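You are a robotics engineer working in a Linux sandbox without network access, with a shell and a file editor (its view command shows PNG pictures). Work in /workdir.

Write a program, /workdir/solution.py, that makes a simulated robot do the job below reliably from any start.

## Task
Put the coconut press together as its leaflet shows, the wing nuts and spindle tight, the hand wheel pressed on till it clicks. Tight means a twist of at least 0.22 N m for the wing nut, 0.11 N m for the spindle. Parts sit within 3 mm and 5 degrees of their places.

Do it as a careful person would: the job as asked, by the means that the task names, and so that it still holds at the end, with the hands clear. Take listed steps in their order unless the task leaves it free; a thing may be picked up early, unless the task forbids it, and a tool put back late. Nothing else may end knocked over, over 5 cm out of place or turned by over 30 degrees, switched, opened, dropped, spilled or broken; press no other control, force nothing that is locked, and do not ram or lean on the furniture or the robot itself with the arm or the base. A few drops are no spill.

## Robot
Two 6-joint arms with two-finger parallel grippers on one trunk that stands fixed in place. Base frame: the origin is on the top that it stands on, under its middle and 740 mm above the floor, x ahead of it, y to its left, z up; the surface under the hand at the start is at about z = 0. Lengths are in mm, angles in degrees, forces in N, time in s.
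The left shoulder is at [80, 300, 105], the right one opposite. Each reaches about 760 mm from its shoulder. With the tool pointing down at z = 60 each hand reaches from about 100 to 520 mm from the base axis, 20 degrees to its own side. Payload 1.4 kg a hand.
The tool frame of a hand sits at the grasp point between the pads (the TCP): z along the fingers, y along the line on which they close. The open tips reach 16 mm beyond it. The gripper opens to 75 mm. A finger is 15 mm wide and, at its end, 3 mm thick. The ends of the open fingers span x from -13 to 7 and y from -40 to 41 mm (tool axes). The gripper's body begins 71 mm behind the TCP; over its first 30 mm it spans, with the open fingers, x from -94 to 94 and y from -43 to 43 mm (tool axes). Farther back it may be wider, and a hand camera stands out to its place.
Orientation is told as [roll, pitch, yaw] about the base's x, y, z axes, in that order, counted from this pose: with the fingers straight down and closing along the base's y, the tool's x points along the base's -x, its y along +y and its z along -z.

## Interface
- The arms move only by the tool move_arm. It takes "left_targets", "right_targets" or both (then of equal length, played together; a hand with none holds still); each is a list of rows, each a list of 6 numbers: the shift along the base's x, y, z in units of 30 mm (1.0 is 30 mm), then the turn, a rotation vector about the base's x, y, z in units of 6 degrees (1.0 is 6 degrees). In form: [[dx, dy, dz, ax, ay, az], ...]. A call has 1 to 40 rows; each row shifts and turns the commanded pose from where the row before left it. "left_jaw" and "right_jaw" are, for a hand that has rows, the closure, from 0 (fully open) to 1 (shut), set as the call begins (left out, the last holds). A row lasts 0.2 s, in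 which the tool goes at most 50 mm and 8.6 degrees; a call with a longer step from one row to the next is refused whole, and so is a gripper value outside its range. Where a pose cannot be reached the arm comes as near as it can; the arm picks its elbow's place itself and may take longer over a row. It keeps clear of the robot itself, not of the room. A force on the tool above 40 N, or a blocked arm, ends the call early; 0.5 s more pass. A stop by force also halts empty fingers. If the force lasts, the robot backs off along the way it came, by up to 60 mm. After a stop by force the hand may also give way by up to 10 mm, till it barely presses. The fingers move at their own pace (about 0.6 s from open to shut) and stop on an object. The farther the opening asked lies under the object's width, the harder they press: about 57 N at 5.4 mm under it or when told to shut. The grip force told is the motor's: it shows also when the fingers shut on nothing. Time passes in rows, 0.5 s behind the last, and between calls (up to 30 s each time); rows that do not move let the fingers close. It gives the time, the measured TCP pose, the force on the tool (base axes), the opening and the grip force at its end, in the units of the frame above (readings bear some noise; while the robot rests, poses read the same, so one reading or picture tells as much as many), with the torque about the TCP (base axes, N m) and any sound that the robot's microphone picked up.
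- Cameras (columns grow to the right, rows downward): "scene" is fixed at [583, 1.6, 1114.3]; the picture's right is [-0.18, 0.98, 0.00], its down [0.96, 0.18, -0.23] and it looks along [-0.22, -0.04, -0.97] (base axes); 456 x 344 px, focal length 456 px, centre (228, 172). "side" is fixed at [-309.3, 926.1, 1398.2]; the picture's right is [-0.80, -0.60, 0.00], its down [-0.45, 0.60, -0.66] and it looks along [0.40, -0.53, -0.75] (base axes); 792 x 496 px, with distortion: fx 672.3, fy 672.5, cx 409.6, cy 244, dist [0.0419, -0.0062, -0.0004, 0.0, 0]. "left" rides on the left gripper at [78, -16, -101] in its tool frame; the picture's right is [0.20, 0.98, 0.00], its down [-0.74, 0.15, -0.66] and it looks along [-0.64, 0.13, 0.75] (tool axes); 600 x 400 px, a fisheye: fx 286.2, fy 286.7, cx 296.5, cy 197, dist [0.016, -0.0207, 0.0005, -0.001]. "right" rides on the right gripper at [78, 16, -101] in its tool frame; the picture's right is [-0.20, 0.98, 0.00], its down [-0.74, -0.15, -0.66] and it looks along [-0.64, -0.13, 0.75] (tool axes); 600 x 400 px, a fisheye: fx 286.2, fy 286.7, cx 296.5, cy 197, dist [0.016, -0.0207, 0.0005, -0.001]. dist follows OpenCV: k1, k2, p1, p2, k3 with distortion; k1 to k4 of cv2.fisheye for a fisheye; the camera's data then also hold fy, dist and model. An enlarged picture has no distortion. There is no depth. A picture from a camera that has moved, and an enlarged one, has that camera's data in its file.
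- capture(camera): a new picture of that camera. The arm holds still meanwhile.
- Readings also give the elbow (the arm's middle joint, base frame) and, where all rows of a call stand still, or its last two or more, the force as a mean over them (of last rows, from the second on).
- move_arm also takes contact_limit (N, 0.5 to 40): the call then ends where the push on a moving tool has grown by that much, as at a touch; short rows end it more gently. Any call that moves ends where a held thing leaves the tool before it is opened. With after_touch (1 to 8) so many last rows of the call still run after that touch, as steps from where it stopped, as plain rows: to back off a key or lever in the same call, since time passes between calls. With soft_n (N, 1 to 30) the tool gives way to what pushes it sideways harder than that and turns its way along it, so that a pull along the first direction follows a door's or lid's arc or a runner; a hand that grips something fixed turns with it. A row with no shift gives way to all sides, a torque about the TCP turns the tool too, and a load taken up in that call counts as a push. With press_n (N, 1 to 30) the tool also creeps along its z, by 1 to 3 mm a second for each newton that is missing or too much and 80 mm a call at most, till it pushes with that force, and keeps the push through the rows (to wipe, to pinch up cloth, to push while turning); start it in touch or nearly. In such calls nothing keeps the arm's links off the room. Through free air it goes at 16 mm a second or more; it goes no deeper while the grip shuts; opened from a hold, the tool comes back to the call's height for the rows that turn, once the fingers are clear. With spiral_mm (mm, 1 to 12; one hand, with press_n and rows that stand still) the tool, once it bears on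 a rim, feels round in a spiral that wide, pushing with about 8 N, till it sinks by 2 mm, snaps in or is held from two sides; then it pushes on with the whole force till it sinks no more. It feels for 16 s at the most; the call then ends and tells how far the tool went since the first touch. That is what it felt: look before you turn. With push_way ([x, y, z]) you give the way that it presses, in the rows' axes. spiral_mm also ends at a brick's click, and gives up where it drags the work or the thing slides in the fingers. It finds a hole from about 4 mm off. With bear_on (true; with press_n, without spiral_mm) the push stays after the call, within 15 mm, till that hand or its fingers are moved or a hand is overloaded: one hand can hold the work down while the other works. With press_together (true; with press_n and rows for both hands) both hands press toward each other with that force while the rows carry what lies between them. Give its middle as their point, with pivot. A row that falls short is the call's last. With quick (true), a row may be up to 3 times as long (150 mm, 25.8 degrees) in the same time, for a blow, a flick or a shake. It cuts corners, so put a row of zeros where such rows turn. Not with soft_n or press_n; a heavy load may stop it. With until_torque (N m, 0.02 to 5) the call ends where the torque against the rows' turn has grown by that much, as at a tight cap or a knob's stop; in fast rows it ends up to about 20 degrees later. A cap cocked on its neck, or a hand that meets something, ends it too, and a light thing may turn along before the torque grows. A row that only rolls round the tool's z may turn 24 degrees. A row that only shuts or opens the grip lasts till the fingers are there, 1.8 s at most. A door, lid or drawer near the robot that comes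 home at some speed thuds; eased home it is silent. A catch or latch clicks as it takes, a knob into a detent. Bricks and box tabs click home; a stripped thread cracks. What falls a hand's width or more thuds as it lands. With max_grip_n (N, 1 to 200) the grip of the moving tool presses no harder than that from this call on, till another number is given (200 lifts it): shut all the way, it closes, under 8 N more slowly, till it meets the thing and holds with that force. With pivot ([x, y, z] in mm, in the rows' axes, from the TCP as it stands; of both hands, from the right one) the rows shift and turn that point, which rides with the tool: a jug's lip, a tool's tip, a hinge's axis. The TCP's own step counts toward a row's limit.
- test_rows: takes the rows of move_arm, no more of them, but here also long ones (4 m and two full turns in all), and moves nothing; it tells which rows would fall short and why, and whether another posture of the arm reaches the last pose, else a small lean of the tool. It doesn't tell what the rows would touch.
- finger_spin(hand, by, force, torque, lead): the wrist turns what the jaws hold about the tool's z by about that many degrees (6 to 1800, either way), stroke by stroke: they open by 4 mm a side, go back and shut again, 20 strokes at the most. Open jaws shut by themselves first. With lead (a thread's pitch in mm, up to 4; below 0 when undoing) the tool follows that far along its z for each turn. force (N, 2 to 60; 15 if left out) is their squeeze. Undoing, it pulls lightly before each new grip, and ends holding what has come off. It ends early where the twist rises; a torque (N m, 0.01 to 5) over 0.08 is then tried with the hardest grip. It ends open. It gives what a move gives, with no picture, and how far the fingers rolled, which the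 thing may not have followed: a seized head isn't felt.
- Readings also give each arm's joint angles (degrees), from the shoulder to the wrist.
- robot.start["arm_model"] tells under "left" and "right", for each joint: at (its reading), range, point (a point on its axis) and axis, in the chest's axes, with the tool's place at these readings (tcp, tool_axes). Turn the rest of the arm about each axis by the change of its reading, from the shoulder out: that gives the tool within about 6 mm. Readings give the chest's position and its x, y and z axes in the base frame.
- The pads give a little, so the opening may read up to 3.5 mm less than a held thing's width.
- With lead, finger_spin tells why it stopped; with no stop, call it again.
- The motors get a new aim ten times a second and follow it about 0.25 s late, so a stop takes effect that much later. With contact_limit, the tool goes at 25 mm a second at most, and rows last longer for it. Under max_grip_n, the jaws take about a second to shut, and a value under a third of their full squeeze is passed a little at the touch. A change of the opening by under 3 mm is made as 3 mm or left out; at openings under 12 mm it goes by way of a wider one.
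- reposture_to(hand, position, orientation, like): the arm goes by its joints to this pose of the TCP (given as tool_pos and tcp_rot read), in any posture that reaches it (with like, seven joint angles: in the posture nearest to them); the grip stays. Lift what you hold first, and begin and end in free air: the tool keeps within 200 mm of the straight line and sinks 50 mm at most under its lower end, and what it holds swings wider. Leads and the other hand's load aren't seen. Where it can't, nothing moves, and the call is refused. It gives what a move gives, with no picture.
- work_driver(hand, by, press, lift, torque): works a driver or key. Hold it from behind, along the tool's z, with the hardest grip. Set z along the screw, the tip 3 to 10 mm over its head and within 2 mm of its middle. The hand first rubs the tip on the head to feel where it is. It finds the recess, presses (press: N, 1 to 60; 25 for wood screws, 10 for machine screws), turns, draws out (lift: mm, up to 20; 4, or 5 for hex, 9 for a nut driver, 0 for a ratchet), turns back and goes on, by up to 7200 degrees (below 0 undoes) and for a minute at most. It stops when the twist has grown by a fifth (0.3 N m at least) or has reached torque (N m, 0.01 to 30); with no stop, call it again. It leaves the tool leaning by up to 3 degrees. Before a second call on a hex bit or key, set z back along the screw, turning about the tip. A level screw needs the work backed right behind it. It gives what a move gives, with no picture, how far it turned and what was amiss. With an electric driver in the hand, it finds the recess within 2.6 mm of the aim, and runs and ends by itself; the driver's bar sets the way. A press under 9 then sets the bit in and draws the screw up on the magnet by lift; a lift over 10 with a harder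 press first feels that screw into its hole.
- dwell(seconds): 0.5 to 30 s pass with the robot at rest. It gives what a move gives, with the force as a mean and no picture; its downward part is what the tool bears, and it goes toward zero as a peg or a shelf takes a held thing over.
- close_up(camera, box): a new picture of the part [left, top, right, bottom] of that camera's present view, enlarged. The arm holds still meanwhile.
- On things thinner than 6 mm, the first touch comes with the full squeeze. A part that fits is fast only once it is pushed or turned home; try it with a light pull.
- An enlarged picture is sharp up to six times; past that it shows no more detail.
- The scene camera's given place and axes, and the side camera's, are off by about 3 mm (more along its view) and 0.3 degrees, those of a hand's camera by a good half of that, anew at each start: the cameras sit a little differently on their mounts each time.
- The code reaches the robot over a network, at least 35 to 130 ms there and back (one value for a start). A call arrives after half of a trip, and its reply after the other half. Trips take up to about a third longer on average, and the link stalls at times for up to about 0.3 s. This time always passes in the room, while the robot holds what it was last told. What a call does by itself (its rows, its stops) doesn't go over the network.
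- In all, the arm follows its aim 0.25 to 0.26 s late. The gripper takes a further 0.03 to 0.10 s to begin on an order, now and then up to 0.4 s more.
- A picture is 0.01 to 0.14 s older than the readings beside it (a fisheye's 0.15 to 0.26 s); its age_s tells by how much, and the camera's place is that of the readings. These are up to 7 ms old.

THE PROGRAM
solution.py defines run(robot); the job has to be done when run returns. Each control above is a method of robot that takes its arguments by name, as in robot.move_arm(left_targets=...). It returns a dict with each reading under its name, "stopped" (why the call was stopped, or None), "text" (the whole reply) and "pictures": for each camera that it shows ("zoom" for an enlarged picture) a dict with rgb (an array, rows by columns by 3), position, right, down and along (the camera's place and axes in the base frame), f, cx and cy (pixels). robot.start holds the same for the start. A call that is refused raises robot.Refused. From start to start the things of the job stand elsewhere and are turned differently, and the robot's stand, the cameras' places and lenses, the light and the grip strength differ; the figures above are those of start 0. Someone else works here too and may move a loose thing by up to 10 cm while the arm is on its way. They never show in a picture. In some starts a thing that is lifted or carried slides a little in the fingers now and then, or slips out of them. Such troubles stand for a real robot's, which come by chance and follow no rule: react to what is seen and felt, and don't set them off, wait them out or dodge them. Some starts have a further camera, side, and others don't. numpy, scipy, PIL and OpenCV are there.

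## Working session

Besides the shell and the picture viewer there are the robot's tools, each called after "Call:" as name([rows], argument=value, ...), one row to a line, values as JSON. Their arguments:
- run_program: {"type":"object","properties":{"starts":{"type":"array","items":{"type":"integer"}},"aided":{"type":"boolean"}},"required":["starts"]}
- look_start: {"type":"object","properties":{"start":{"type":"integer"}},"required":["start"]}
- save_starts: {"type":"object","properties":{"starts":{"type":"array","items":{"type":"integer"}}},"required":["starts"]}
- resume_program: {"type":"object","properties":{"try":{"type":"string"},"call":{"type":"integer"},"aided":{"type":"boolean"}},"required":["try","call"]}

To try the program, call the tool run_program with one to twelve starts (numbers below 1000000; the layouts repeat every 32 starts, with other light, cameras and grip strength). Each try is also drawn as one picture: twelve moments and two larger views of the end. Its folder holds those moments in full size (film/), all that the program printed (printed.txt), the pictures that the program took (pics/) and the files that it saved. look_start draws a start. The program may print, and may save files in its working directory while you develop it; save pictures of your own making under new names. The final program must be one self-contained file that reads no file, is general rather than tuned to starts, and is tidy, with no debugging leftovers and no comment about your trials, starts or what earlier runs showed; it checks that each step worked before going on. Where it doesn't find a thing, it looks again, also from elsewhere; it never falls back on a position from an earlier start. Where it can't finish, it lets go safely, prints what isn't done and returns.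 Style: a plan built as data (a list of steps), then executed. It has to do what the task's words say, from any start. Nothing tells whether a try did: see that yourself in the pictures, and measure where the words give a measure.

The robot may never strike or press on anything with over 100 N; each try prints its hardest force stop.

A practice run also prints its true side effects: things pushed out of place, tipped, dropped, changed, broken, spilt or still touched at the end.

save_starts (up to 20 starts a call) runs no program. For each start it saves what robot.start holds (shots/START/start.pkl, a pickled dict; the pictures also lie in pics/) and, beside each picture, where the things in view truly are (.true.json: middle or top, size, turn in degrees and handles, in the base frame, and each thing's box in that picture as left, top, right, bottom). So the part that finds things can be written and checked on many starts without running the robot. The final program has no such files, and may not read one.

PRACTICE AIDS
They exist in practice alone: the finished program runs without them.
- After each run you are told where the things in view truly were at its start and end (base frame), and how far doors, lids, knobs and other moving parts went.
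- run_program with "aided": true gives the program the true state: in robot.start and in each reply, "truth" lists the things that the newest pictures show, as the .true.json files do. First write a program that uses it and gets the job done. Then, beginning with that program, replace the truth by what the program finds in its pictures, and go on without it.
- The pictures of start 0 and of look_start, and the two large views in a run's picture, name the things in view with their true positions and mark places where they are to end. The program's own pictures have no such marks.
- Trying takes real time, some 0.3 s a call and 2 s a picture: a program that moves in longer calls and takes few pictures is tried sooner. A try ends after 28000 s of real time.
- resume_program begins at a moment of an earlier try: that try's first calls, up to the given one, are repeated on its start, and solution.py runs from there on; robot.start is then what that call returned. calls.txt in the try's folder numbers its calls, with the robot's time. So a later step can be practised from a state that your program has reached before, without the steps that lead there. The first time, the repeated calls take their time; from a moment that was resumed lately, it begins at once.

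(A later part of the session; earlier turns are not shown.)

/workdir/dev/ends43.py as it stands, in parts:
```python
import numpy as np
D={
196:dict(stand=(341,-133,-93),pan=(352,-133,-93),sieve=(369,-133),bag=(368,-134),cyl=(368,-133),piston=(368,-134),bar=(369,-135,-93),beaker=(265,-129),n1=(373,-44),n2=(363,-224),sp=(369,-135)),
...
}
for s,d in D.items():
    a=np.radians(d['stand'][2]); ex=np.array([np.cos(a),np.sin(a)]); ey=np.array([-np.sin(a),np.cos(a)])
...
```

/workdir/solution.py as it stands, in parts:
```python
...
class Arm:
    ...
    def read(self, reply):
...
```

Call:
run_program(starts=[208,209,210,211,212,213,214,215,216,217,218,219], aided=false)

```text
start 208: the program ran to its end; ended at 1692 s after 1008 calls; force stops 0; side effects: none; picture: runs/044_start208/film.png
truly, at the start (base frame, mm): press stand middle [355.0, 57.0, 91.0], turned 97.0 degrees; drip pan middle [312.0, 298.0, 10.0], turned -90.0 degrees; sieve disc middle [292.0, 444.0, 11.0], turned -11.0 degrees; pulp bag middle [459.0, 431.0, 33.0], turned -171.0 degrees; press cylinder middle [479.0, 305.0, 44.0], turned -77.0 degrees; piston middle [151.0, -119.0, 23.0], turned 37.0 degrees; crossbar middle [589.0, -258.0, 11.0], turned 172.0 degrees; enamel beaker middle [303.0, -204.0, 19.0], turned 0.0 degrees; wing nut middle [170.0, -262.0, 12.0], turned -51.0 degrees; wing nut middle [471.0, -117.0, 12.0], turned 93.0 degrees; spindle middle [394.0, -265.0, 12.0], turned 64.0 degrees; hand wheel middle [200.0, -334.0, 13.0], turned 6.0 degrees; spindle block middle [355.0, -292.0, 14.0], turned 80.0 degrees; cross divider middle [340.0, 566.0, 35.0], turned 0.0 degrees; locking peg middle [510.0, 575.0, 46.0], turned 90.0 degrees; press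 leaflet middle [644.0, 75.0, 133.0], turned -90.0 degrees
truly, at the end (base frame, mm): press stand middle [355.0, 57.0, 91.0], turned 97.0 degrees; drip pan middle [344.0, 56.0, 62.0], turned 97.0 degrees; press cylinder middle [328.0, 54.0, 100.0], turned -61.0 degrees; piston middle [328.0, 54.0, 130.0], turned 116.0 degrees; crossbar middle [329.0, 54.0, 167.0], turned -83.0 degrees; enamel beaker middle [432.0, 66.0, 27.0], turned 22.0 degrees; wing nut middle [318.0, 143.0, 180.0], turned 175.0 degrees; wing nut middle [340.0, -36.0, 180.0], turned 53.0 degrees; spindle middle [329.0, 54.0, 193.0], turned -100.0 degrees; hand wheel middle [329.0, 54.0, 233.0], turned 140.0 degrees; cross divider middle [340.0, 566.0, 35.0], turned 0.0 degrees; spindle block middle [355.0, -292.0, 14.0], turned 80.0 degrees; end wall middle [340.0, 608.0, 35.0], turned 0.0 degrees; cross divider middle [340.0, 650.0, 35.0], turned 0.0 degrees; cross divider middle [340.0, 692.0, 35.0], turned 0.0 degrees; floor fan vanes middle [268.0, -682.0, 250.0], turned to 0.0 degrees (shut 0.0, open 180.0)
truly, parts that move: floor fan vanes turns from 0 (shut) to 180 (open) degrees: 0 at the start, 0 to 0 on the way, 0 at the end
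pan: the hand cannot get to the pan this way
first nut: the arm was stopped: stopped in row 23 (right hand): the held thing left the tool; the commanded pose is now the measured one
spindle: the arm was stopped: stopped in row 5 (right hand): the held thing left the tool; the commanded pose is now the measured one
The press is put together.

start 209: the program ran to its end; ended at 1550 s after 998 calls; force stops 0; side effects: none; picture: runs/044_start209/film.png
truly, at the start (base frame, mm): press stand middle [384.0, 40.0, 91.0], turned -84.0 degrees; drip pan middle [239.0, 282.0, 10.0], turned 96.0 degrees; sieve disc middle [287.0, 465.0, 11.0], turned -87.0 degrees; pulp bag middle [478.0, 280.0, 33.0], turned 75.0 degrees; press cylinder middle [502.0, 412.0, 44.0], turned -129.0 degrees; piston middle [150.0, -60.0, 23.0], turned -72.0 degrees; crossbar middle [613.0, -224.0, 11.0], turned 26.0 degrees; enamel beaker middle [413.0, -149.0, 19.0], turned -41.0 degrees; wing nut middle [303.0, -335.0, 12.0], turned 5.0 degrees; wing nut middle [448.0, -269.0, 12.0], turned 104.0 degrees; spindle middle [177.0, -195.0, 12.0], turned 140.0 degrees; hand wheel middle [262.0, -169.0, 13.0], turned 53.0 degrees; spindle block middle [310.0, -260.0, 14.0], turned 90.0 degrees; cross divider middle [340.0, 566.0, 35.0], turned 0.0 degrees; locking peg middle [510.0, 575.0, 46.0], turned 90.0 degrees; press leaflet middle [644.0, 75.0, 133.0], turned -90.0 degrees
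truly, at the end (base frame, mm): press stand middle [384.0, 40.0, 91.0], turned -84.0 degrees; drip pan middle [396.0, 41.0, 62.0], turned -84.0 degrees; sieve disc middle [412.0, 43.0, 67.0], turned -155.0 degrees; pulp bag middle [411.0, 43.0, 94.0], turned 4.0 degrees; press cylinder middle [412.0, 43.0, 100.0], turned -160.0 degrees; piston middle [411.0, 43.0, 130.0], turned 39.0 degrees; crossbar middle [411.0, 43.0, 167.0], turned 96.0 degrees; enamel beaker middle [309.0, 32.0, 27.0], turned -51.0 degrees; wing nut middle [401.0, 132.0, 180.0], turned 143.0 degrees; wing nut middle [420.0, -47.0, 180.0], turned -155.0 degrees; spindle middle [411.0, 43.0, 194.0], turned -110.0 degrees; hand wheel middle [411.0, 43.0, 233.0], turned 53.0 degrees; cross divider middle [340.0, 566.0, 35.0], turned 0.0 degrees; end wall middle [340.0, 608.0, 35.0], turned 0.0 degrees; cross divider middle [340.0, 650.0, 35.0], turned 0.0 degrees; spindle block middle [310.0, -260.0, 14.0], turned 90.0 degrees
truly, parts that move: floor fan vanes turns from 0 (shut) to 180 (open) degrees: 0 at the start, 0 to 0 on the way, 0 at the end
bag: things are not as they were at the bag
The press is put together.

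start 210: the program ran to its end; ended at 1595 s after 976 calls; force stops 0; side effects: none; picture: runs/044_start210/film.png
truly, at the start (base frame, mm): press stand middle [324.0, 98.0, 91.0], turned -91.0 degrees; drip pan middle [267.0, 306.0, 10.0], turned -84.0 degrees; sieve disc middle [161.0, 477.0, 11.0], turned -160.0 degrees; pulp bag middle [437.0, 499.0, 33.0], turned -104.0 degrees; press cylinder middle [445.0, 320.0, 44.0], turned -90.0 degrees; piston middle [211.0, -84.0, 23.0], turned -91.0 degrees; crossbar middle [386.0, -178.0, 11.0], turned -81.0 degrees; enamel beaker middle [54.0, -137.0, 19.0], turned 149.0 degrees; wing nut middle [490.0, -223.0, 12.0], turned -159.0 degrees; wing nut middle [363.0, -325.0, 12.0], turned 92.0 degrees; spindle middle [96.0, 73.0, 12.0], turned -170.0 degrees; hand wheel middle [242.0, -311.0, 13.0], turned -71.0 degrees; spindle block middle [260.0, -210.0, 14.0], turned 90.0 degrees; press leaflet middle [594.0, 125.0, 133.0], turned -90.0 degrees; locking peg middle [460.0, 625.0, 46.0], turned 90.0 degrees; cross divider middle [290.0, 616.0, 35.0], turned 0.0 degrees
truly, at the end (base frame, mm): press stand middle [324.0, 98.0, 91.0], turned -91.0 degrees; drip pan middle [334.0, 99.0, 62.0], turned -91.0 degrees; sieve disc middle [351.0, 98.0, 67.0], turned 125.0 degrees; pulp bag middle [351.0, 98.0, 94.0], turned -164.0 degrees; press cylinder middle [350.0, 98.0, 100.0], turned -73.0 degrees; piston middle [350.0, 98.0, 130.0], turned -15.0 degrees; crossbar middle [350.0, 98.0, 167.0], turned -91.0 degrees; enamel beaker middle [248.0, 99.0, 27.0], turned -2.0 degrees; wing nut middle [350.0, 8.0, 180.0], turned -134.0 degrees; wing nut middle [351.0, 188.0, 180.0], turned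 163.0 degrees; spindle middle [350.0, 98.0, 193.0], turned -151.0 degrees; hand wheel middle [350.0, 98.0, 233.0], turned -1.0 degrees; floor fan vanes middle [218.0, -632.0, 250.0], turned to 0.0 degrees (shut 0.0, open 180.0); cross divider middle [290.0, 616.0, 35.0], turned 0.0 degrees; spindle block middle [260.0, -210.0, 14.0], turned 90.0 degrees; end wall middle [290.0, 658.0, 35.0], turned 0.0 degrees
truly, parts that move: floor fan vanes turns from 0 (shut) to 180 (open) degrees: 0 at the start, 0 to 0 on the way, 0 at the end
The press is put together.

start 211: the program ran to its end; ended at 1572 s after 1058 calls; force stops 0; side effects: none; picture: runs/044_start211/film.png
truly, at the start (base frame, mm): press stand middle [366.0, 57.0, 91.0], turned -92.0 degrees; drip pan middle [268.0, 262.0, 10.0], turned -89.0 degrees; sieve disc middle [231.0, 419.0, 11.0], turned 146.0 degrees; pulp bag middle [421.0, 421.0, 33.0], turned 84.0 degrees; press cylinder middle [448.0, 266.0, 44.0], turned -107.0 degrees; piston middle [311.0, -135.0, 23.0], turned -102.0 degrees; crossbar middle [514.0, -273.0, 11.0], turned 87.0 degrees; enamel beaker middle [155.0, -326.0, 19.0], turned 101.0 degrees; wing nut middle [397.0, -144.0, 12.0], turned -87.0 degrees; wing nut middle [440.0, -332.0, 12.0], turned -88.0 degrees; spindle middle [188.0, -248.0, 12.0], turned -122.0 degrees; hand wheel middle [151.0, -161.0, 13.0], turned 151.0 degrees; spindle block middle [310.0, -260.0, 14.0], turned 90.0 degrees; cross divider middle [340.0, 566.0, 35.0], turned 0.0 degrees; locking peg middle [510.0, 575.0, 46.0], turned 90.0 degrees; press leaflet middle [644.0, 75.0, 133.0], turned -90.0 degrees
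truly, at the end (base frame, mm): press stand middle [365.0, 57.0, 91.0], turned -92.0 degrees; drip pan middle [376.0, 56.0, 62.0], turned -92.0 degrees; sieve disc middle [393.0, 55.0, 67.0], turned 69.0 degrees; pulp bag middle [393.0, 55.0, 94.0], turned 33.0 degrees; press cylinder middle [392.0, 55.0, 100.0], turned -73.0 degrees; piston middle [392.0, 56.0, 130.0], turned -66.0 degrees; crossbar middle [392.0, 55.0, 167.0], turned 88.0 degrees; enamel beaker middle [289.0, 60.0, 27.0], turned -52.0 degrees; wing nut middle [388.0, -34.0, 180.0], turned -150.0 degrees; wing nut middle [395.0, 146.0, 180.0], turned 166.0 degrees; spindle middle [392.0, 55.0, 193.0], turned -122.0 degrees; hand wheel middle [392.0, 55.0, 233.0], turned -132.0 degrees; cross divider middle [340.0, 566.0, 35.0], turned 0.0 degrees; end wall middle [340.0, 608.0, 35.0], turned 0.0 degrees; cross divider middle [340.0, 650.0, 35.0], turned 0.0 degrees; cross divider middle [340.0, 692.0, 35.0], turned 0.0 degrees
truly, parts that move: floor fan vanes turns from 0 (shut) to 180 (open) degrees: 0 at the start, 0 to 0 on the way, 0 at the end
The press is put together.

start 212: the program ran to its end; ended at 1538 s after 1007 calls; force stops 0; side effects: none; picture: runs/044_start212/film.png
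truly, at the start (base frame, mm): press stand middle [314.0, -46.0, 91.0], turned 171.0 degrees; drip pan middle [288.0, 176.0, 10.0], turned -100.0 degrees; sieve disc middle [323.0, 334.0, 11.0], turned 173.0 degrees; pulp bag middle [464.0, 320.0, 33.0], turned -52.0 degrees; press cylinder middle [445.0, 170.0, 44.0], turned -90.0 degrees; piston middle [241.0, -257.0, 23.0], turned -87.0 degrees; crossbar middle [537.0, -396.0, 11.0], turned -165.0 degrees; enamel beaker middle [446.0, -269.0, 19.0], turned 104.0 degrees; wing nut middle [373.0, -229.0, 12.0], turned -100.0 degrees; wing nut middle [393.0, -422.0, 12.0], turned 102.0 degrees; spindle middle [343.0, -434.0, 12.0], turned -13.0 degrees; hand wheel middle [148.0, -425.0, 13.0], turned -99.0 degrees; spindle block middle [260.0, -360.0, 14.0], turned 90.0 degrees; locking peg middle [460.0, 475.0, 46.0], turned 90.0 degrees; cross divider middle [290.0, 466.0, 35.0], turned 0.0 degrees; locking peg middle [460.0, 525.0, 46.0], turned 90.0 degrees
truly, at the end (base frame, mm): press stand middle [314.0, -46.0, 91.0], turned 171.0 degrees; drip pan middle [312.0, -57.0, 62.0], turned 171.0 degrees; sieve disc middle [309.0, -73.0, 67.0], turned 128.0 degrees; pulp bag middle [310.0, -72.0, 94.0], turned -145.0 degrees; press cylinder middle [309.0, -72.0, 100.0], turned -86.0 degrees; piston middle [310.0, -72.0, 130.0], turned -143.0 degrees; crossbar middle [310.0, -72.0, 167.0], turned 171.0 degrees; enamel beaker middle [326.0, 30.0, 27.0], turned -178.0 degrees; wing nut middle [221.0, -59.0, 180.0], turned -112.0 degrees; wing nut middle [399.0, -86.0, 180.0], turned -145.0 degrees; spindle middle [310.0, -72.0, 193.0], turned -128.0 degrees; hand wheel middle [310.0, -72.0, 233.0], turned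 78.0 degrees; end wall middle [290.0, 508.0, 35.0], turned 0.0 degrees; cross divider middle [290.0, 550.0, 35.0], turned 0.0 degrees; cross divider middle [290.0, 466.0, 35.0], turned 0.0 degrees; cross divider middle [290.0, 592.0, 35.0], turned 0.0 degrees
sieve: the arm was stopped: stopped in row 4 (left hand): the held thing left the tool; the commanded pose is now the measured one
The press is put together.

start 213: the program ran to its end; ended at 2756 s after 1641 calls; force stops 0; side effects: cp spindle on the floor; picture: runs/044_start213/film.png
truly, at the start (base frame, mm): press stand middle [387.0, -174.0, 91.0], turned -178.0 degrees; drip pan middle [310.0, 44.0, 10.0], turned -79.0 degrees; sieve disc middle [108.0, 115.0, 11.0], turned -42.0 degrees; pulp bag middle [477.0, 227.0, 33.0], turned -176.0 degrees; press cylinder middle [483.0, 42.0, 44.0], turned -96.0 degrees; piston middle [194.0, -384.0, 23.0], turned -152.0 degrees; crossbar middle [605.0, -490.0, 11.0], turned -110.0 degrees; enamel beaker middle [406.0, -362.0, 19.0], turned 13.0 degrees; wing nut middle [514.0, -581.0, 12.0], turned -65.0 degrees; wing nut middle [343.0, -512.0, 12.0], turned -168.0 degrees; spindle middle [322.0, -427.0, 12.0], turned 161.0 degrees; hand wheel middle [444.0, -550.0, 13.0], turned -173.0 degrees; cross divider middle [340.0, 366.0, 35.0], turned 0.0 degrees; locking peg middle [510.0, 375.0, 46.0], turned 90.0 degrees; end wall middle [340.0, 408.0, 35.0], turned 0.0 degrees; cross divider middle [340.0, 450.0, 35.0], turned 0.0 degrees
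truly, at the end (base frame, mm): press stand middle [387.0, -174.0, 91.0], turned -178.0 degrees; drip pan middle [388.0, -184.0, 62.0], turned -178.0 degrees; press cylinder middle [388.0, -200.0, 100.0], turned -102.0 degrees; piston middle [388.0, -201.0, 130.0], turned -61.0 degrees; crossbar middle [388.0, -200.0, 167.0], turned 2.0 degrees; enamel beaker middle [385.0, -97.0, 27.0], turned 105.0 degrees; wing nut middle [478.0, -197.0, 180.0], turned 3.0 degrees; wing nut middle [298.0, -203.0, 180.0], turned -164.0 degrees; hand wheel middle [444.0, -550.0, 13.0], turned -173.0 degrees; end wall middle [340.0, 534.0, 35.0], turned 0.0 degrees; cross divider middle [340.0, 492.0, 35.0], turned 0.0 degrees; cross divider middle [340.0, 450.0, 35.0], turned 0.0 degrees; end wall middle [340.0, 408.0, 35.0], turned 0.0 degrees; short slat holder middle [340.0, 450.0, 19.0], turned -90.0 degrees; cross divider middle [340.0, 366.0, 35.0], turned 0.0 degrees; spindle block middle [375.0, -447.0, 14.0], turned 92.0 degrees
truly, parts that move: floor fan vanes turns from 0 (shut) to 180 (open) degrees: 0 at the start, 0 to 0 on the way, 0 at the end
pan: things are not as they were at the pan
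cylinder: things are not as they were at the cylinder
cylinder: the arm was stopped: stopped in row 6 (right hand): the held thing left the tool; the commanded pose is now the measured one
spindle: the arm was stopped: stopped in row 7 (right hand): the held thing left the tool; the commanded pose is now the measured one
spindle: the spindle is not on the table
spindle: the spindle is not on the table
Not done: spindle, wheel

start 214: the program ran to its end; ended at 1643 s after 1043 calls; force stops 0; side effects: none; picture: runs/044_start214/film.png
truly, at the start (base frame, mm): press stand middle [287.0, -99.0, 91.0], turned -172.0 degrees; drip pan middle [212.0, 140.0, 10.0], turned -99.0 degrees; sieve disc middle [208.0, 312.0, 11.0], turned 75.0 degrees; pulp bag middle [444.0, 305.0, 33.0], turned -29.0 degrees; press cylinder middle [384.0, 136.0, 44.0], turned -82.0 degrees; piston middle [321.0, -406.0, 23.0], turned -160.0 degrees; crossbar middle [435.0, -393.0, 11.0], turned -88.0 degrees; enamel beaker middle [272.0, -279.0, 19.0], turned 29.0 degrees; wing nut middle [187.0, -543.0, 12.0], turned -168.0 degrees; wing nut middle [37.0, -149.0, 12.0], turned 133.0 degrees; spindle middle [458.0, -536.0, 12.0], turned -123.0 degrees; hand wheel middle [177.0, -304.0, 13.0], turned 31.0 degrees; locking peg middle [410.0, 425.0, 46.0], turned 90.0 degrees; locking peg middle [410.0, 475.0, 46.0], turned 90.0 degrees; cross divider middle [240.0, 416.0, 35.0], turned 0.0 degrees; peg holder middle [410.0, 500.0, 24.0], turned -90.0 degrees
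truly, at the end (base frame, mm): press stand middle [287.0, -99.0, 91.0], turned -172.0 degrees; drip pan middle [288.0, -109.0, 62.0], turned -172.0 degrees; sieve disc middle [290.0, -125.0, 67.0], turned -113.0 degrees; pulp bag middle [291.0, -125.0, 94.0], turned -137.0 degrees; press cylinder middle [291.0, -126.0, 100.0], turned -52.0 degrees; piston middle [290.0, -125.0, 130.0], turned -142.0 degrees; crossbar middle [291.0, -126.0, 167.0], turned 8.0 degrees; enamel beaker middle [277.0, -23.0, 27.0], turned 137.0 degrees; wing nut middle [380.0, -112.0, 180.0], turned 23.0 degrees; wing nut middle [202.0, -138.0, 180.0], turned -80.0 degrees; spindle middle [291.0, -126.0, 193.0], turned -141.0 degrees; hand wheel middle [291.0, -126.0, 233.0], turned -135.0 degrees; locking peg middle [410.0, 525.0, 46.0], turned 90.0 degrees; locking peg middle [410.0, 475.0, 46.0], turned 90.0 degrees; locking peg middle [410.0, 575.0, 46.0], turned 90.0 degrees; cross divider middle [240.0, 500.0, 35.0], turned 0.0 degrees
truly, parts that move: floor fan vanes turns from 0 (shut) to 180 (open) degrees: 0 at the start, 0 to 0 on the way, 0 at the end
The press is put together.

start 215: the program ran to its end; ended at 1533 s after 977 calls; force stops 0; side effects: none; picture: runs/044_start215/film.png
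truly, at the start (base frame, mm): press stand middle [304.0, -65.0, 91.0], turned 0.0 degrees; drip pan middle [264.0, 191.0, 10.0], turned -87.0 degrees; sieve disc middle [226.0, 349.0, 11.0], turned 150.0 degrees; pulp bag middle [453.0, 306.0, 33.0], turned -106.0 degrees; press cylinder middle [457.0, 147.0, 44.0], turned 159.0 degrees; piston middle [266.0, -250.0, 23.0], turned -55.0 degrees; crossbar middle [496.0, -123.0, 11.0], turned -96.0 degrees; enamel beaker middle [475.0, 34.0, 19.0], turned 98.0 degrees; wing nut middle [414.0, -246.0, 12.0], turned -55.0 degrees; wing nut middle [451.0, -414.0, 12.0], turned -95.0 degrees; spindle middle [557.0, -312.0, 12.0], turned -68.0 degrees; hand wheel middle [318.0, -444.0, 13.0], turned -117.0 degrees; spindle block middle [310.0, -360.0, 14.0], turned 90.0 degrees; cross divider middle [340.0, 466.0, 35.0], turned 0.0 degrees; locking peg middle [510.0, 475.0, 46.0], turned 90.0 degrees; end wall middle [340.0, 508.0, 35.0], turned 0.0 degrees
truly, at the end (base frame, mm): press stand middle [304.0, -65.0, 91.0], turned 0.0 degrees; drip pan middle [306.0, -54.0, 62.0], turned 3.0 degrees; sieve disc middle [306.0, -38.0, 67.0], turned -41.0 degrees; pulp bag middle [306.0, -39.0, 94.0], turned -180.0 degrees; press cylinder middle [305.0, -37.0, 100.0], turned -172.0 degrees; piston middle [304.0, -37.0, 130.0], turned -72.0 degrees; crossbar middle [303.0, -39.0, 167.0], turned -179.0 degrees; enamel beaker middle [304.0, -142.0, 27.0], turned -6.0 degrees; wing nut middle [394.0, -38.0, 180.0], turned -112.0 degrees; wing nut middle [214.0, -40.0, 180.0], turned 60.0 degrees; spindle middle [303.0, -39.0, 193.0], turned -118.0 degrees; hand wheel middle [303.0, -39.0, 233.0], turned -64.0 degrees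; cross divider middle [340.0, 550.0, 35.0], turned 0.0 degrees; end wall middle [340.0, 508.0, 35.0], turned 0.0 degrees; cross divider middle [340.0, 466.0, 35.0], turned 0.0 degrees; cross divider middle [340.0, 592.0, 35.0], turned 0.0 degrees
The press is put together.

start 216: the program ran to its end; ended at 1647 s after 1007 calls; force stops 0; side effects: none; picture: runs/044_start216/film.png
truly, at the start (base frame, mm): press stand middle [397.0, -106.0, 91.0], turned -103.0 degrees; drip pan middle [339.0, 122.0, 10.0], turned -88.0 degrees; sieve disc middle [327.0, 274.0, 11.0], turned 67.0 degrees; pulp bag middle [455.0, 293.0, 33.0], turned -72.0 degrees; press cylinder middle [579.0, 237.0, 44.0], turned 83.0 degrees; piston middle [194.0, -197.0, 23.0], turned -103.0 degrees; crossbar middle [592.0, -467.0, 11.0], turned 6.0 degrees; enamel beaker middle [432.0, -294.0, 19.0], turned 141.0 degrees; wing nut middle [147.0, -316.0, 12.0], turned -107.0 degrees; wing nut middle [479.0, -383.0, 12.0], turned 5.0 degrees; spindle middle [626.0, -358.0, 12.0], turned -81.0 degrees; hand wheel middle [392.0, -480.0, 13.0], turned -176.0 degrees; cross divider middle [340.0, 416.0, 35.0], turned 0.0 degrees; locking peg middle [510.0, 425.0, 46.0], turned 90.0 degrees; end wall middle [340.0, 458.0, 35.0], turned 0.0 degrees; spindle block middle [310.0, -410.0, 14.0], turned 90.0 degrees
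truly, at the end (base frame, mm): press stand middle [397.0, -106.0, 91.0], turned -103.0 degrees; drip pan middle [407.0, -109.0, 62.0], turned -103.0 degrees; sieve disc middle [423.0, -113.0, 67.0], turned 24.0 degrees; pulp bag middle [424.0, -113.0, 94.0], turned -115.0 degrees; press cylinder middle [423.0, -112.0, 100.0], turned 96.0 degrees; piston middle [423.0, -112.0, 130.0], turned -58.0 degrees; crossbar middle [422.0, -112.0, 167.0], turned 76.0 degrees; enamel beaker middle [323.0, -89.0, 27.0], turned 141.0 degrees; wing nut middle [444.0, -24.0, 180.0], turned 151.0 degrees; wing nut middle [402.0, -200.0, 180.0], turned 33.0 degrees; spindle middle [422.0, -112.0, 193.0], turned 167.0 degrees; hand wheel middle [422.0, -112.0, 233.0], turned 176.0 degrees; cross divider middle [340.0, 542.0, 35.0], turned 0.0 degrees; cross divider middle [340.0, 500.0, 35.0], turned 0.0 degrees; end wall middle [340.0, 584.0, 35.0], turned 0.0 degrees; end wall middle [340.0, 458.0, 35.0], turned 0.0 degrees
truly, parts that move: floor fan vanes turns from 0 (shut) to 180 (open) degrees: 0 at the start, 0 to 0 on the way, 0 at the end
second nut: the right arm fell short
spindle: things are not as they were at the spindle
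The press is put together.

start 217: the program ran to its end; ended at 1573 s after 1013 calls; force stops 0; side effects: none; picture: runs/044_start217/film.png
truly, at the start (base frame, mm): press stand middle [268.0, 86.0, 91.0], turned -178.0 degrees; drip pan middle [242.0, 286.0, 10.0], turned -89.0 degrees; sieve disc middle [299.0, 470.0, 11.0], turned 17.0 degrees; pulp bag middle [561.0, 457.0, 33.0], turned -14.0 degrees; press cylinder middle [418.0, 325.0, 44.0], turned -92.0 degrees; piston middle [245.0, -108.0, 23.0], turned -94.0 degrees; crossbar middle [430.0, -148.0, 11.0], turned 92.0 degrees; enamel beaker middle [351.0, -191.0, 19.0], turned 55.0 degrees; wing nut middle [95.0, -42.0, 12.0], turned -168.0 degrees; wing nut middle [503.0, -329.0, 12.0], turned 3.0 degrees; spindle middle [611.0, -158.0, 12.0], turned -68.0 degrees; hand wheel middle [384.0, -333.0, 13.0], turned 70.0 degrees; spindle block middle [260.0, -210.0, 14.0], turned 90.0 degrees; press leaflet middle [594.0, 125.0, 133.0], turned -90.0 degrees; locking peg middle [460.0, 625.0, 46.0], turned 90.0 degrees; cross divider middle [290.0, 616.0, 35.0], turned 0.0 degrees
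truly, at the end (base frame, mm): press stand middle [268.0, 86.0, 91.0], turned -178.0 degrees; drip pan middle [268.0, 76.0, 62.0], turned -179.0 degrees; sieve disc middle [268.0, 59.0, 67.0], turned -71.0 degrees; pulp bag middle [268.0, 59.0, 94.0], turned -104.0 degrees; press cylinder middle [268.0, 60.0, 100.0], turned -82.0 degrees; piston middle [269.0, 59.0, 130.0], turned -174.0 degrees; crossbar middle [268.0, 60.0, 167.0], turned 2.0 degrees; enamel beaker middle [266.0, 163.0, 27.0], turned 142.0 degrees; wing nut middle [358.0, 62.0, 180.0], turned 152.0 degrees; wing nut middle [179.0, 57.0, 180.0], turned 78.0 degrees; spindle middle [268.0, 60.0, 193.0], turned -132.0 degrees; hand wheel middle [268.0, 60.0, 233.0], turned 127.0 degrees; floor fan vanes middle [218.0, -632.0, 250.0], turned to 0.0 degrees (shut 0.0, open 180.0); spindle block middle [260.0, -210.0, 14.0], turned 90.0 degrees; cross divider middle [290.0, 616.0, 35.0], turned 0.0 degrees; end wall middle [290.0, 658.0, 35.0], turned 0.0 degrees
truly, parts that move: floor fan vanes turns from 0 (shut) to 180 (open) degrees: 0 at the start, 0 to 0 on the way, 0 at the end
beaker: things are not as they were at the beaker
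The press is put together.

start 218: the program ran to its end; ended at 1657 s after 1090 calls; force stops 0; side effects: none; picture: runs/044_start218/film.png
truly, at the start (base frame, mm): press stand middle [277.0, -12.0, 91.0], turned -89.0 degrees; drip pan middle [220.0, 201.0, 10.0], turned -78.0 degrees; sieve disc middle [185.0, 362.0, 11.0], turned 163.0 degrees; pulp bag middle [544.0, 343.0, 33.0], turned 110.0 degrees; press cylinder middle [425.0, 203.0, 44.0], turned -70.0 degrees; piston middle [174.0, -206.0, 23.0], turned 79.0 degrees; crossbar middle [555.0, -325.0, 11.0], turned 85.0 degrees; enamel beaker middle [382.0, -237.0, 19.0], turned -55.0 degrees; wing nut middle [459.0, -261.0, 12.0], turned -106.0 degrees; wing nut middle [255.0, -228.0, 12.0], turned 95.0 degrees; spindle middle [387.0, -387.0, 12.0], turned -143.0 degrees; hand wheel middle [166.0, -383.0, 13.0], turned 164.0 degrees; spindle block middle [260.0, -310.0, 14.0], turned 90.0 degrees; locking peg middle [460.0, 525.0, 46.0], turned 90.0 degrees; cross divider middle [290.0, 516.0, 35.0], turned 0.0 degrees; locking peg middle [460.0, 575.0, 46.0], turned 90.0 degrees
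truly, at the end (base frame, mm): press stand middle [277.0, -12.0, 91.0], turned -89.0 degrees; drip pan middle [288.0, -13.0, 62.0], turned -89.0 degrees; sieve disc middle [304.0, -12.0, 67.0], turned 74.0 degrees; pulp bag middle [304.0, -11.0, 94.0], turned 19.0 degrees; press cylinder middle [304.0, -13.0, 100.0], turned -70.0 degrees; piston middle [303.0, -12.0, 130.0], turned 97.0 degrees; crossbar middle [304.0, -11.0, 167.0], turned 91.0 degrees; enamel beaker middle [200.0, -14.0, 27.0], turned -38.0 degrees; wing nut middle [305.0, -102.0, 180.0], turned -133.0 degrees; wing nut middle [303.0, 78.0, 180.0], turned 57.0 degrees; spindle middle [304.0, -11.0, 193.0], turned -105.0 degrees; hand wheel middle [304.0, -11.0, 233.0], turned 5.0 degrees; cross divider middle [290.0, 516.0, 35.0], turned 0.0 degrees; spindle block middle [260.0, -310.0, 14.0], turned 90.0 degrees; end wall middle [290.0, 558.0, 35.0], turned 0.0 degrees; cross divider middle [290.0, 600.0, 35.0], turned 0.0 degrees
bag: the bag does not sit right
wheel: the arm was stopped: stopped in row 32 (right hand): the arm was blocked (arm near the robot's body); the commanded pose is now the measured one
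The press is put together.

start 219: the program ran to its end; ended at 1614 s after 1035 calls; force stops 0; side effects: none; picture: runs/044_start219/film.png
truly, at the start (base frame, mm): press stand middle [413.0, -36.0, 91.0], turned -90.0 degrees; drip pan middle [317.0, 171.0, 10.0], turned -90.0 degrees; sieve disc middle [227.0, 320.0, 11.0], turned 157.0 degrees; pulp bag middle [385.0, 296.0, 33.0], turned -92.0 degrees; press cylinder middle [562.0, 283.0, 44.0], turned 15.0 degrees; piston middle [166.0, -130.0, 23.0], turned 14.0 degrees; crossbar middle [594.0, -368.0, 11.0], turned -4.0 degrees; enamel beaker middle [427.0, -237.0, 19.0], turned -168.0 degrees; wing nut middle [396.0, -412.0, 12.0], turned 99.0 degrees; wing nut middle [436.0, -332.0, 12.0], turned 124.0 degrees; spindle middle [199.0, -461.0, 12.0], turned -109.0 degrees; hand wheel middle [191.0, -250.0, 13.0], turned 38.0 degrees; spindle block middle [310.0, -360.0, 14.0], turned 90.0 degrees; cross divider middle [340.0, 466.0, 35.0], turned 0.0 degrees; locking peg middle [510.0, 475.0, 46.0], turned 90.0 degrees; end wall middle [340.0, 508.0, 35.0], turned 0.0 degrees
truly, at the end (base frame, mm): press stand middle [413.0, -36.0, 91.0], turned -90.0 degrees; drip pan middle [423.0, -36.0, 62.0], turned -90.0 degrees; sieve disc middle [438.0, -35.0, 67.0], turned 158.0 degrees; pulp bag middle [438.0, -36.0, 94.0], turned -157.0 degrees; press cylinder middle [439.0, -36.0, 100.0], turned 43.0 degrees; piston middle [439.0, -36.0, 130.0], turned 44.0 degrees; crossbar middle [439.0, -35.0, 167.0], turned 90.0 degrees; enamel beaker middle [337.0, -35.0, 27.0], turned 70.0 degrees; wing nut middle [440.0, 54.0, 180.0], turned -146.0 degrees; wing nut middle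 [439.0, -126.0, 180.0], turned -150.0 degrees; spindle middle [439.0, -35.0, 193.0], turned -136.0 degrees; hand wheel middle [439.0, -35.0, 233.0], turned 99.0 degrees; cross divider middle [340.0, 550.0, 35.0], turned 0.0 degrees; end wall middle [340.0, 508.0, 35.0], turned 0.0 degrees; cross divider middle [340.0, 466.0, 35.0], turned 0.0 degrees; cross divider middle [340.0, 592.0, 35.0], turned 0.0 degrees
truly, parts that move: floor fan vanes turns from 0 (shut) to 180 (open) degrees: 0 at the start, 0 to 0 on the way, 0 at the end
pan: the pan does not sit right
wheel: the left arm fell short
The press is put together.
```

```bash
cd /workdir
cat > dev/ends44.py <<'E'
import re
src=open('/workdir/dev/ends43.py').read()
D='''D={
208:dict(stand=(355,57,97),pan=(344,56,97),cyl=(328,54),piston=(328,54),bar=(329,54,-83),beaker=(432,66),n1=(318,143),n2=(340,-36),sp=(329,54)),
209:dict(stand=(384,40,-84),pan=(396,41,-84),sieve=(412,43),bag=(411,43),cyl=(412,43),piston=(411,43),bar=(411,43,96),beaker=(309,32),n1=(401,132),n2=(420,-47),sp=(411,43)),
210:dict(stand=(324,98,-91),pan=(334,99,-91),sieve=(351,98),bag=(351,98),cyl=(350,98),piston=(350,98),bar=(350,98,-91),beaker=(248,99),n1=(350,8),n2=(351,188),sp=(350,98)),
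211:dict(stand=(365,57,-92),pan=(376,56,-92),sieve=(393,55),bag=(393,55),cyl=(392,55),piston=(392,56),bar=(392,55,88),beaker=(289,60),n1=(388,-34),n2=(395,146),sp=(392,55)),
212:dict(stand=(314,-46,171),pan=(312,-57,171),sieve=(309,-73),bag=(310,-72),cyl=(309,-72),piston=(310,-72),bar=(310,-72,171),beaker=(326,30),n1=(221,-59),n2=(399,-86),sp=(310,-72)),
214:dict(stand=(287,-99,-172),pan=(288,-109,-172),sieve=(290,-125),bag=(291,-125),cyl=(291,-126),piston=(290,-125),bar=(291,-126,8),beaker=(277,-23),n1=(380,-112),n2=(202,-138),sp=(291,-126)),
215:dict(stand=(304,-65,0),pan=(306,-54,3),sieve=(306,-38),bag=(306,-39),cyl=(305,-37),piston=(304,-37),bar=(303,-39,-179),beaker=(304,-142),n1=(394,-38),n2=(214,-40),sp=(303,-39)),
216:dict(stand=(397,-106,-103),pan=(407,-109,-103),sieve=(423,-113),bag=(424,-113),cyl=(423,-112),piston=(423,-112),bar=(422,-112,76),beaker=(323,-89),n1=(444,-24),n2=(402,-200),sp=(422,-112)),
217:dict(stand=(268,86,-178),pan=(268,76,-179),sieve=(268,59),bag=(268,59),cyl=(268,60),piston=(269,59),bar=(268,60,2),beaker=(266,163),n1=(358,62),n2=(179,57),sp=(268,60)),
218:dict(stand=(277,-12,-89),pan=(288,-13,-89),sieve=(304,-12),bag=(304,-11),cyl=(304,-13),piston=(303,-12),bar=(304,-11,91),beaker=(200,-14),n1=(305,-102),n2=(303,78),sp=(304,-11)),
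219:dict(stand=(413,-36,-90),pan=(423,-36,-90),sieve=(438,-35),bag=(438,-36),cyl=(439,-36),piston=(439,-36),bar=(439,-35,90),beaker=(337,-35),n1=(440,54),n2=(439,-126),sp=(439,-35)),
}
'''
exec('import numpy as np\n'+D+src[src.index('for s,d in'):])
E
python3 dev/ends44.py; ls runs/044_start213/film
```

```text
208 beaker 1.2 pan 0.9 cyl 1.0 piston 1.0 bar 0.3 sp 0.3 | pan yaw 0 bar yaw 0
209 beaker 0.6 pan 1.3 sieve 1.4 bag 0.5 cyl 1.4 piston 0.5 bar 0.5 sp 0.5 | pan yaw 0 bar yaw 0
210 beaker 0.7 pan 0.9 sieve 0.6 bag 0.6 cyl 0.4 piston 0.4 bar 0.4 sp 0.4 | pan yaw 0 bar yaw 0
211 beaker 0.6 pan 0.5 sieve 1.6 bag 1.6 cyl 0.9 piston 0.4 bar 0.9 sp 0.9 | pan yaw 0 bar yaw 0
212 beaker 0.9 pan 0.7 sieve 1.2 bag 0.3 cyl 1.0 piston 0.3 bar 0.3 sp 0.3 | pan yaw 0 bar yaw 0
214 beaker 0.7 pan 0.8 sieve 1.0 bag 0.3 cyl 0.7 piston 1.0 bar 0.7 sp 0.7 | pan yaw 0 bar yaw 0
215 beaker 0.5 pan 2.4 sieve 2.4 bag 2.3 cyl 2.3 piston 1.9 bar 0.8 sp 0.8 | pan yaw 3 bar yaw 1
216 beaker 0.4 pan 0.6 sieve 1.1 bag 1.6 cyl 0.3 piston 0.3 bar 0.7 sp 0.7 | pan yaw 0 bar yaw -1
217 beaker 1.3 pan 0.4 sieve 0.8 bag 0.8 cyl 0.6 piston 0.8 bar 0.6 sp 0.6 | pan yaw -1 bar yaw 0
218 beaker 1.3 pan 1.1 sieve 0.4 bag 0.6 cyl 1.4 piston 0.9 bar 0.6 sp 0.6 | pan yaw 0 bar yaw 0
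219 beaker 0.8 pan 0.5 sieve 1.6 bag 1.4 cyl 0.5 piston 0.5 bar 0.8 sp 0.8 | pan yaw 0 bar yaw 0
00_0s.png
01_544s.png
02_1255s.png
03_1642s.png
04_1992s.png
05_2083s.png
06_2236s.png
07_2327s.png
08_2542s.png
09_2657s.png
10_2702s.png
11_2756s.png
```

View /workdir/runs/044_start213/film.png

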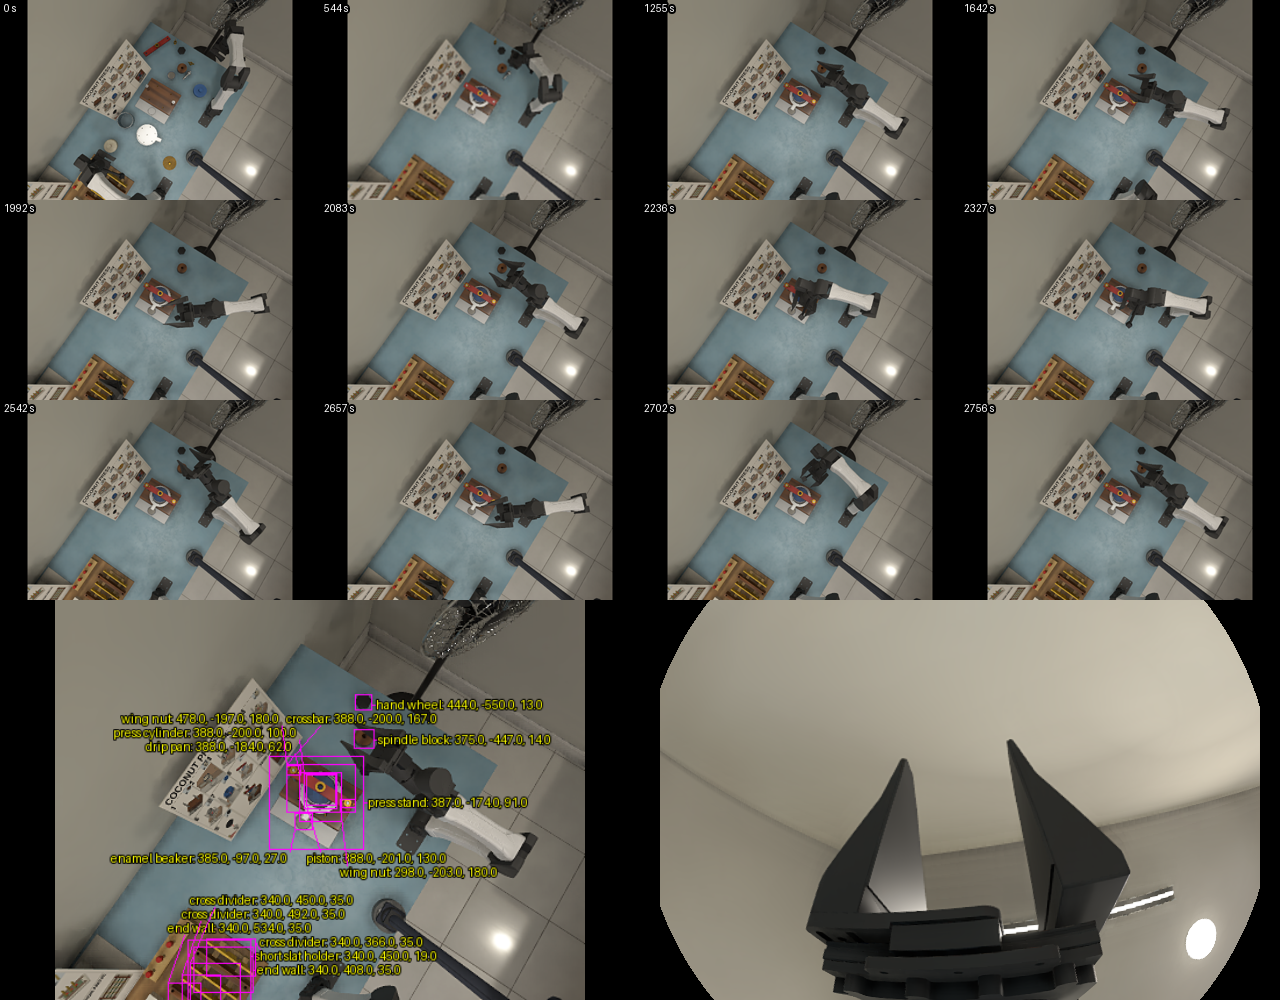

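```bash
cd /workdir && awk '$2>1195 && $2<1262' runs/044_start213/calls.txt | awk '{printf "%s:%s:%s ",$1,$2,substr($4,1,4)}'; echo; python3 - <<'E'
import glob,re,json,os,numpy as np
d='runs/044_start213/'
calls=[l.split() for l in open(d+'calls.txt')]
pic=[c for c in calls if c[3] in('capture','close_up')]
fs=sorted(glob.glob(d+'pics/*.json'),key=lambda f:int(re.findall(r'/(\d+)_',f)[-1]))
print(len(pic),len(fs),fs[-1]); print(open(fs[600]).read()[:600])
E
cat src/70_plan.py | sed -n 1,140p; sed -n 1,32p src/80_moves.py
```

```text
804:1199.2:move 805:1199.3:capt 806:1199.6:clos 807:1199.9:clos 808:1200.4:test 809:1202.0:move 810:1202.1:clos 811:1204.3:move 812:1204.4:clos 813:1206.6:move 814:1208.7:move 815:1208.8:clos 816:1217.6:move 817:1219.6:move 818:1219.7:capt 819:1219.8:clos 820:1221.6:move 821:1221.7:clos 822:1223.3:move 823:1223.4:clos 824:1224.8:move 825:1226.6:move 826:1227.0:clos 827:1227.2:clos 828:1227.4:clos 829:1234.9:move 830:1235.0:capt 831:1235.2:clos 832:1235.4:clos 833:1235.9:test 834:1237.5:move 835:1237.7:clos 836:1239.9:move 837:1240.0:clos 838:1242.2:move 839:1244.9:move 840:1245.9:move 841:1247.5:move 842:1249.1:move 843:1255.1:move 844:1255.2:clos 845:1255.3:capt 846:1255.8:capt 847:1256.4:capt 848:1256.7:clos 849:1256.8:capt 850:1257.5:clos 
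1046 1050 runs/044_start213/pics/1690_side.json
{"position": [265.8, -521.5, 219.4], "right": [-0.9356, 0.3531, -0.0079], "down": [0.3385, 0.9025, 0.2662], "along": [0.1011, 0.2465, -0.9639], "f": 286.2, "cx": 296.5, "cy": 197.0, "fy": 286.7, "dist": [0.016, -0.0207, 0.0005, -0.001], "model": "fisheye", "age_s": 0.224}
# ---------------------------------------------------------------- keeping clear, and choosing grips

class Room:
    """What one arm has to keep clear of, but for some things; extra shapes count as well.

    alone: take the other arm to be parked.
    """
    OWN = 10                                # the robot keeps its hands at least this far from the arms' feet

    def __init__(self, world, arm, but=(), extra=(), alone=False):
        self.arm = arm
        shapes = world.obstacles((*but, arm.held)) + list(extra)
        self.shapes = [(shape, inv(pose), apply(pose, shape.centre)) for shape, pose in shapes]
        self.beware_of(arm.other.balls(PARKED[arm.other.name], arm.other.gap) if alone else arm.other.bulk())
        reach = np.vstack([AREA[world.top > 0], [(0, -410)]] + [apply(pose, shape.corners)[:, :2]
                                                                for shape, pose in world.shapes()])
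        self.far, self.right = max(reach[:, 0].max(), 600) + 10, reach[:, 1].min() - 80

    def beware_of(self, balls):
        """Take these for the other arm."""
        self.other = balls[balls[:, 3] > 9]

    def apart(self, points):
        """How far points lie from the things and the room's walls."""
        gaps, square = np.minimum(self.far - points[:, 0], points[:, 1] - self.right), (points ** 2).sum(1)
        for shape, back, centre in self.shapes:
            near = np.flatnonzero(square - 2 * points @ centre + centre @ centre < (shape.radius + shape.NEAR) ** 2)
            margin = self.OWN * (shape is ARM_FOOT)
            gaps[near] = np.minimum(gaps[near], shape.distance(apply(back, points[near])) - margin)
        return gaps

    def gaps(self, balls):
        points = balls[..., :3].reshape(-1, 3)
        gaps = np.minimum(points[:, 2], self.apart(points))
        near = np.flatnonzero(((points > self.other[:, :3].min(0) - 130)
                               & (points < self.other[:, :3].max(0) + 130)).all(1))
        for *centre, radius in self.other:
            gaps[near] = np.minimum(gaps[near], np.linalg.norm(points[near] - centre, axis=1) - radius - 15)
        return gaps.reshape(balls.shape[:-1]) - balls[..., 3]

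    def spare(self, q, gap):
        """The arm's clearance for close work, in multiples of what each part of it needs."""
        balls = self.arm.balls(q, gap)[..., :-2, :]
        return (self.gaps(balls) / np.interp(balls[..., 3], (2, 8, 20, 46), (1.6, 4, 7, 12))).min(-1)

    def clearance(self, q):
        """The clearance in mm of the arm and its load."""
        arm = self.arm
        balls = arm.balls(q, arm.gap)[..., :-2, :]
        if arm.held:
            skin = apply(inv(arm.pose()) @ arm.held.pose(), arm.held.shape.skin)
            balls = np.concatenate([balls, placed(chain(q, arm.base)[0], np.c_[skin, np.full(len(skin), 3)])], -2)
        return self.gaps(balls).min(-1)

    def passable(self, a, b, ends, margin):
        """Is the straight way between two sets of joint angles free? Near the route's ends less room will do."""
        q = np.linspace(a, b, int(travel(a, b) / 14) + 2)
        need = np.min([np.minimum(margin, clear - 3 + 0.15 * travel(q, end)) for end, clear in ends], axis=0)
        return (self.clearance(q) > need).all()

    def route(self, goal, margin=20):
        """True joint angles that lead from where the arm is to goal."""
        arm, random = self.arm, np.random.default_rng(0)
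        start = arm.joints()
        ends = [(q, self.clearance(q)) for q in (start, goal)]
        if self.passable(start, goal, ends, margin):
            return [goal]
        for count, spread in ((60, 0.6), (160, 1.0), (300, 1.8)):
            share = random.uniform(-0.3, 1.3, (count, 1)).clip(0, 1)
            vias = start + share * (goal - start) + spread * random.normal(size=(count, 6)) * [8, 12, 14, 14, 10, 18]
            vias += spread * random.uniform(size=(count, 1)) * [0, -35, 0, 8, 0, 0]
            vias = vias.clip(LOW + arm.bias + 5, HIGH + arm.bias - 5)
            nodes = np.vstack([start, goal, vias[(self.clearance(vias) > margin) & (arm.ease(vias) > 0)]])
            lean = chain(nodes, arm.base)[0][:, 2, :3]
            cost = travel(nodes[:, None], nodes) + 40 + 300 * np.linalg.norm(lean[:, None] - lean, axis=2)
            free = set()
            for _ in range(6 * count):
                length, before = dijkstra(cost, indices=1, return_predecessors=True)
                if np.isinf(length[0]):
                    break
                legs = [(0, before[0])]
                while legs[-1][1] != 1:
                    legs.append((legs[-1][1], before[legs[-1][1]]))
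                for i, j in legs:
                    if (i, j) not in free and not self.passable(nodes[i], nodes[j], ends, margin):
                        cost[i, j] = cost[j, i] = 0
                        break
                    free.add((i, j))
                else:
                    return [nodes[j] for _, j in legs]
        if margin > 8:
            return self.route(goal, margin / 2)
        raise Trouble("no free way for the arm")

    def merits(self, tools, gaps, lifts, endwise=False, need=1.0):
        """How good tool poses are to work at, coming from above or else along the fingers; above zero they will do."""
        up = -tools[..., None, :3, 2] if endwise else Z
        q = joints_for(shifted(tools[..., None, :, :], np.c_[list(lifts)] * up), self.arm.base)
        merit = np.minimum((self.arm.ease(q).min(-1) - 2.5) / 14, 1)
        for T in self.arm.barred:
            merit[np.linalg.norm((tools - T) * [1, 1, 1, 0.015], axis=(-2, -1)) < 0.3] = -1
        ease = merit.copy()
        for k, gap in itertools.product(range(len(lifts)), np.unique(gaps)):
            left = (merit > 0) & (gaps == gap)
            if left.any():
                merit[left] = np.minimum(merit[left], (self.spare(q[left][:, k], gap) - need) / 1.5)
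        return np.where(merit > 0, merit + 0.3 * ease, -1)


def nearest(balls, others):
    """The least gap between a set of balls and another, or each of several others."""
    square = ((others[..., None, :3] ** 2).sum(-1) - 2 * others[..., :3] @ balls[:, :3].T + (balls[:, :3] ** 2).sum(1))
    return (np.sqrt(square.clip(0)) - others[..., 3:] - balls[:, 3]).min((-2, -1))


def travel(a, b):
    """About how far the hand goes between two sets of joint angles, in mm."""
    return np.linalg.norm((a - b) * [7, 6, 5, 3.5, 3, 2], axis=-1)


PAD = np.array([-1.0, 0, 9])                # the point between the pads that a part is held at


def jaw_frames(sites, tilts, floor=None, about=None, back=0.0):
    """Tool frames in a part's frame, with the jaws leaning about their closing line.

    sites: (x, y, direction of closing); floor: the height that the fingertips reach down to;
    about: instead of that, the height of the pads' middle; back: how far the hand stays back from there.
    """
    frames = []
    for (x, y, yaw), tilt in itertools.product(sites, tilts):
        R = rot(Z * (yaw - 90)) @ rot(-Y * tilt) @ DOWN
        z = about or floor + 7 * np.cos(np.radians(tilt)) + 7.5 * abs(np.sin(np.radians(tilt)))
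        frames.append(frame([x, y, z] - R @ (PAD + back * Z), R))
    return frames


def face_pinches(x, z):
    """Tool frames in a part's frame that pinch its upper and lower face near its edge."""
    turns_ = [rot(Z * swing) @ rot(-Y * 90) @ rot(Z * roll) for swing in range(-45, 46, 15) for roll in (-90, 90)]
# ---------------------------------------------------------------- getting about, and finding things

class Scout:
    """Moves the arms through free air, and keeps the picture of the table up to date."""
    PARKINGS = ((45, 0), (0, 40), (70, 15), (20, -12))         # turns of the left and the right arm

    def __init__(self, robot):
        self.world, self.random = World(robot), np.random.default_rng(1)
        self.arms = self.world.arms

    def drive(self, arm, joints, last=None, **options):
        """Go round all that is in the way to true joint angles; last is the reading to end at."""
        route = Room(self.world, arm).route(joints, 20 if arm.calibrated else 40)
        path = [q - arm.bias for q in route]
        arm.glide(path if last is None else path[:-1] + [last], **options)

    def go(self, arm, goal, **options):
        self.drive(arm, joints_for(goal, arm.base), arm.readings_for(goal), **options)

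    def go_over(self, arm, tool, lift, up=Z):
        """Bring the open hand that far over a tool frame, or as far as the arm reaches."""
        self.go(arm, shifted(tool, min(lift, arm.headroom(tool, up)) * up), gap=arm.opening)

    def rise(self, arm, least, up=Z):
        """Go straight up by least, and farther until the hand is clear, as far as the arm reaches."""
        lifts = np.arange(5, arm.headroom(arm.pose(), up) + 1, 5)
        if len(lifts):
            tools = shifted(arm.pose(), np.outer(lifts, up))
            clear = Room(self.world, arm).clearance(joints_for(tools, arm.base))
            enough = (lifts >= least) & (clear > min(12, clear.max() - 2))
            arm.glide(arm.line(tools[enough.argmax() if enough.any() else -1]), pace=12)
```

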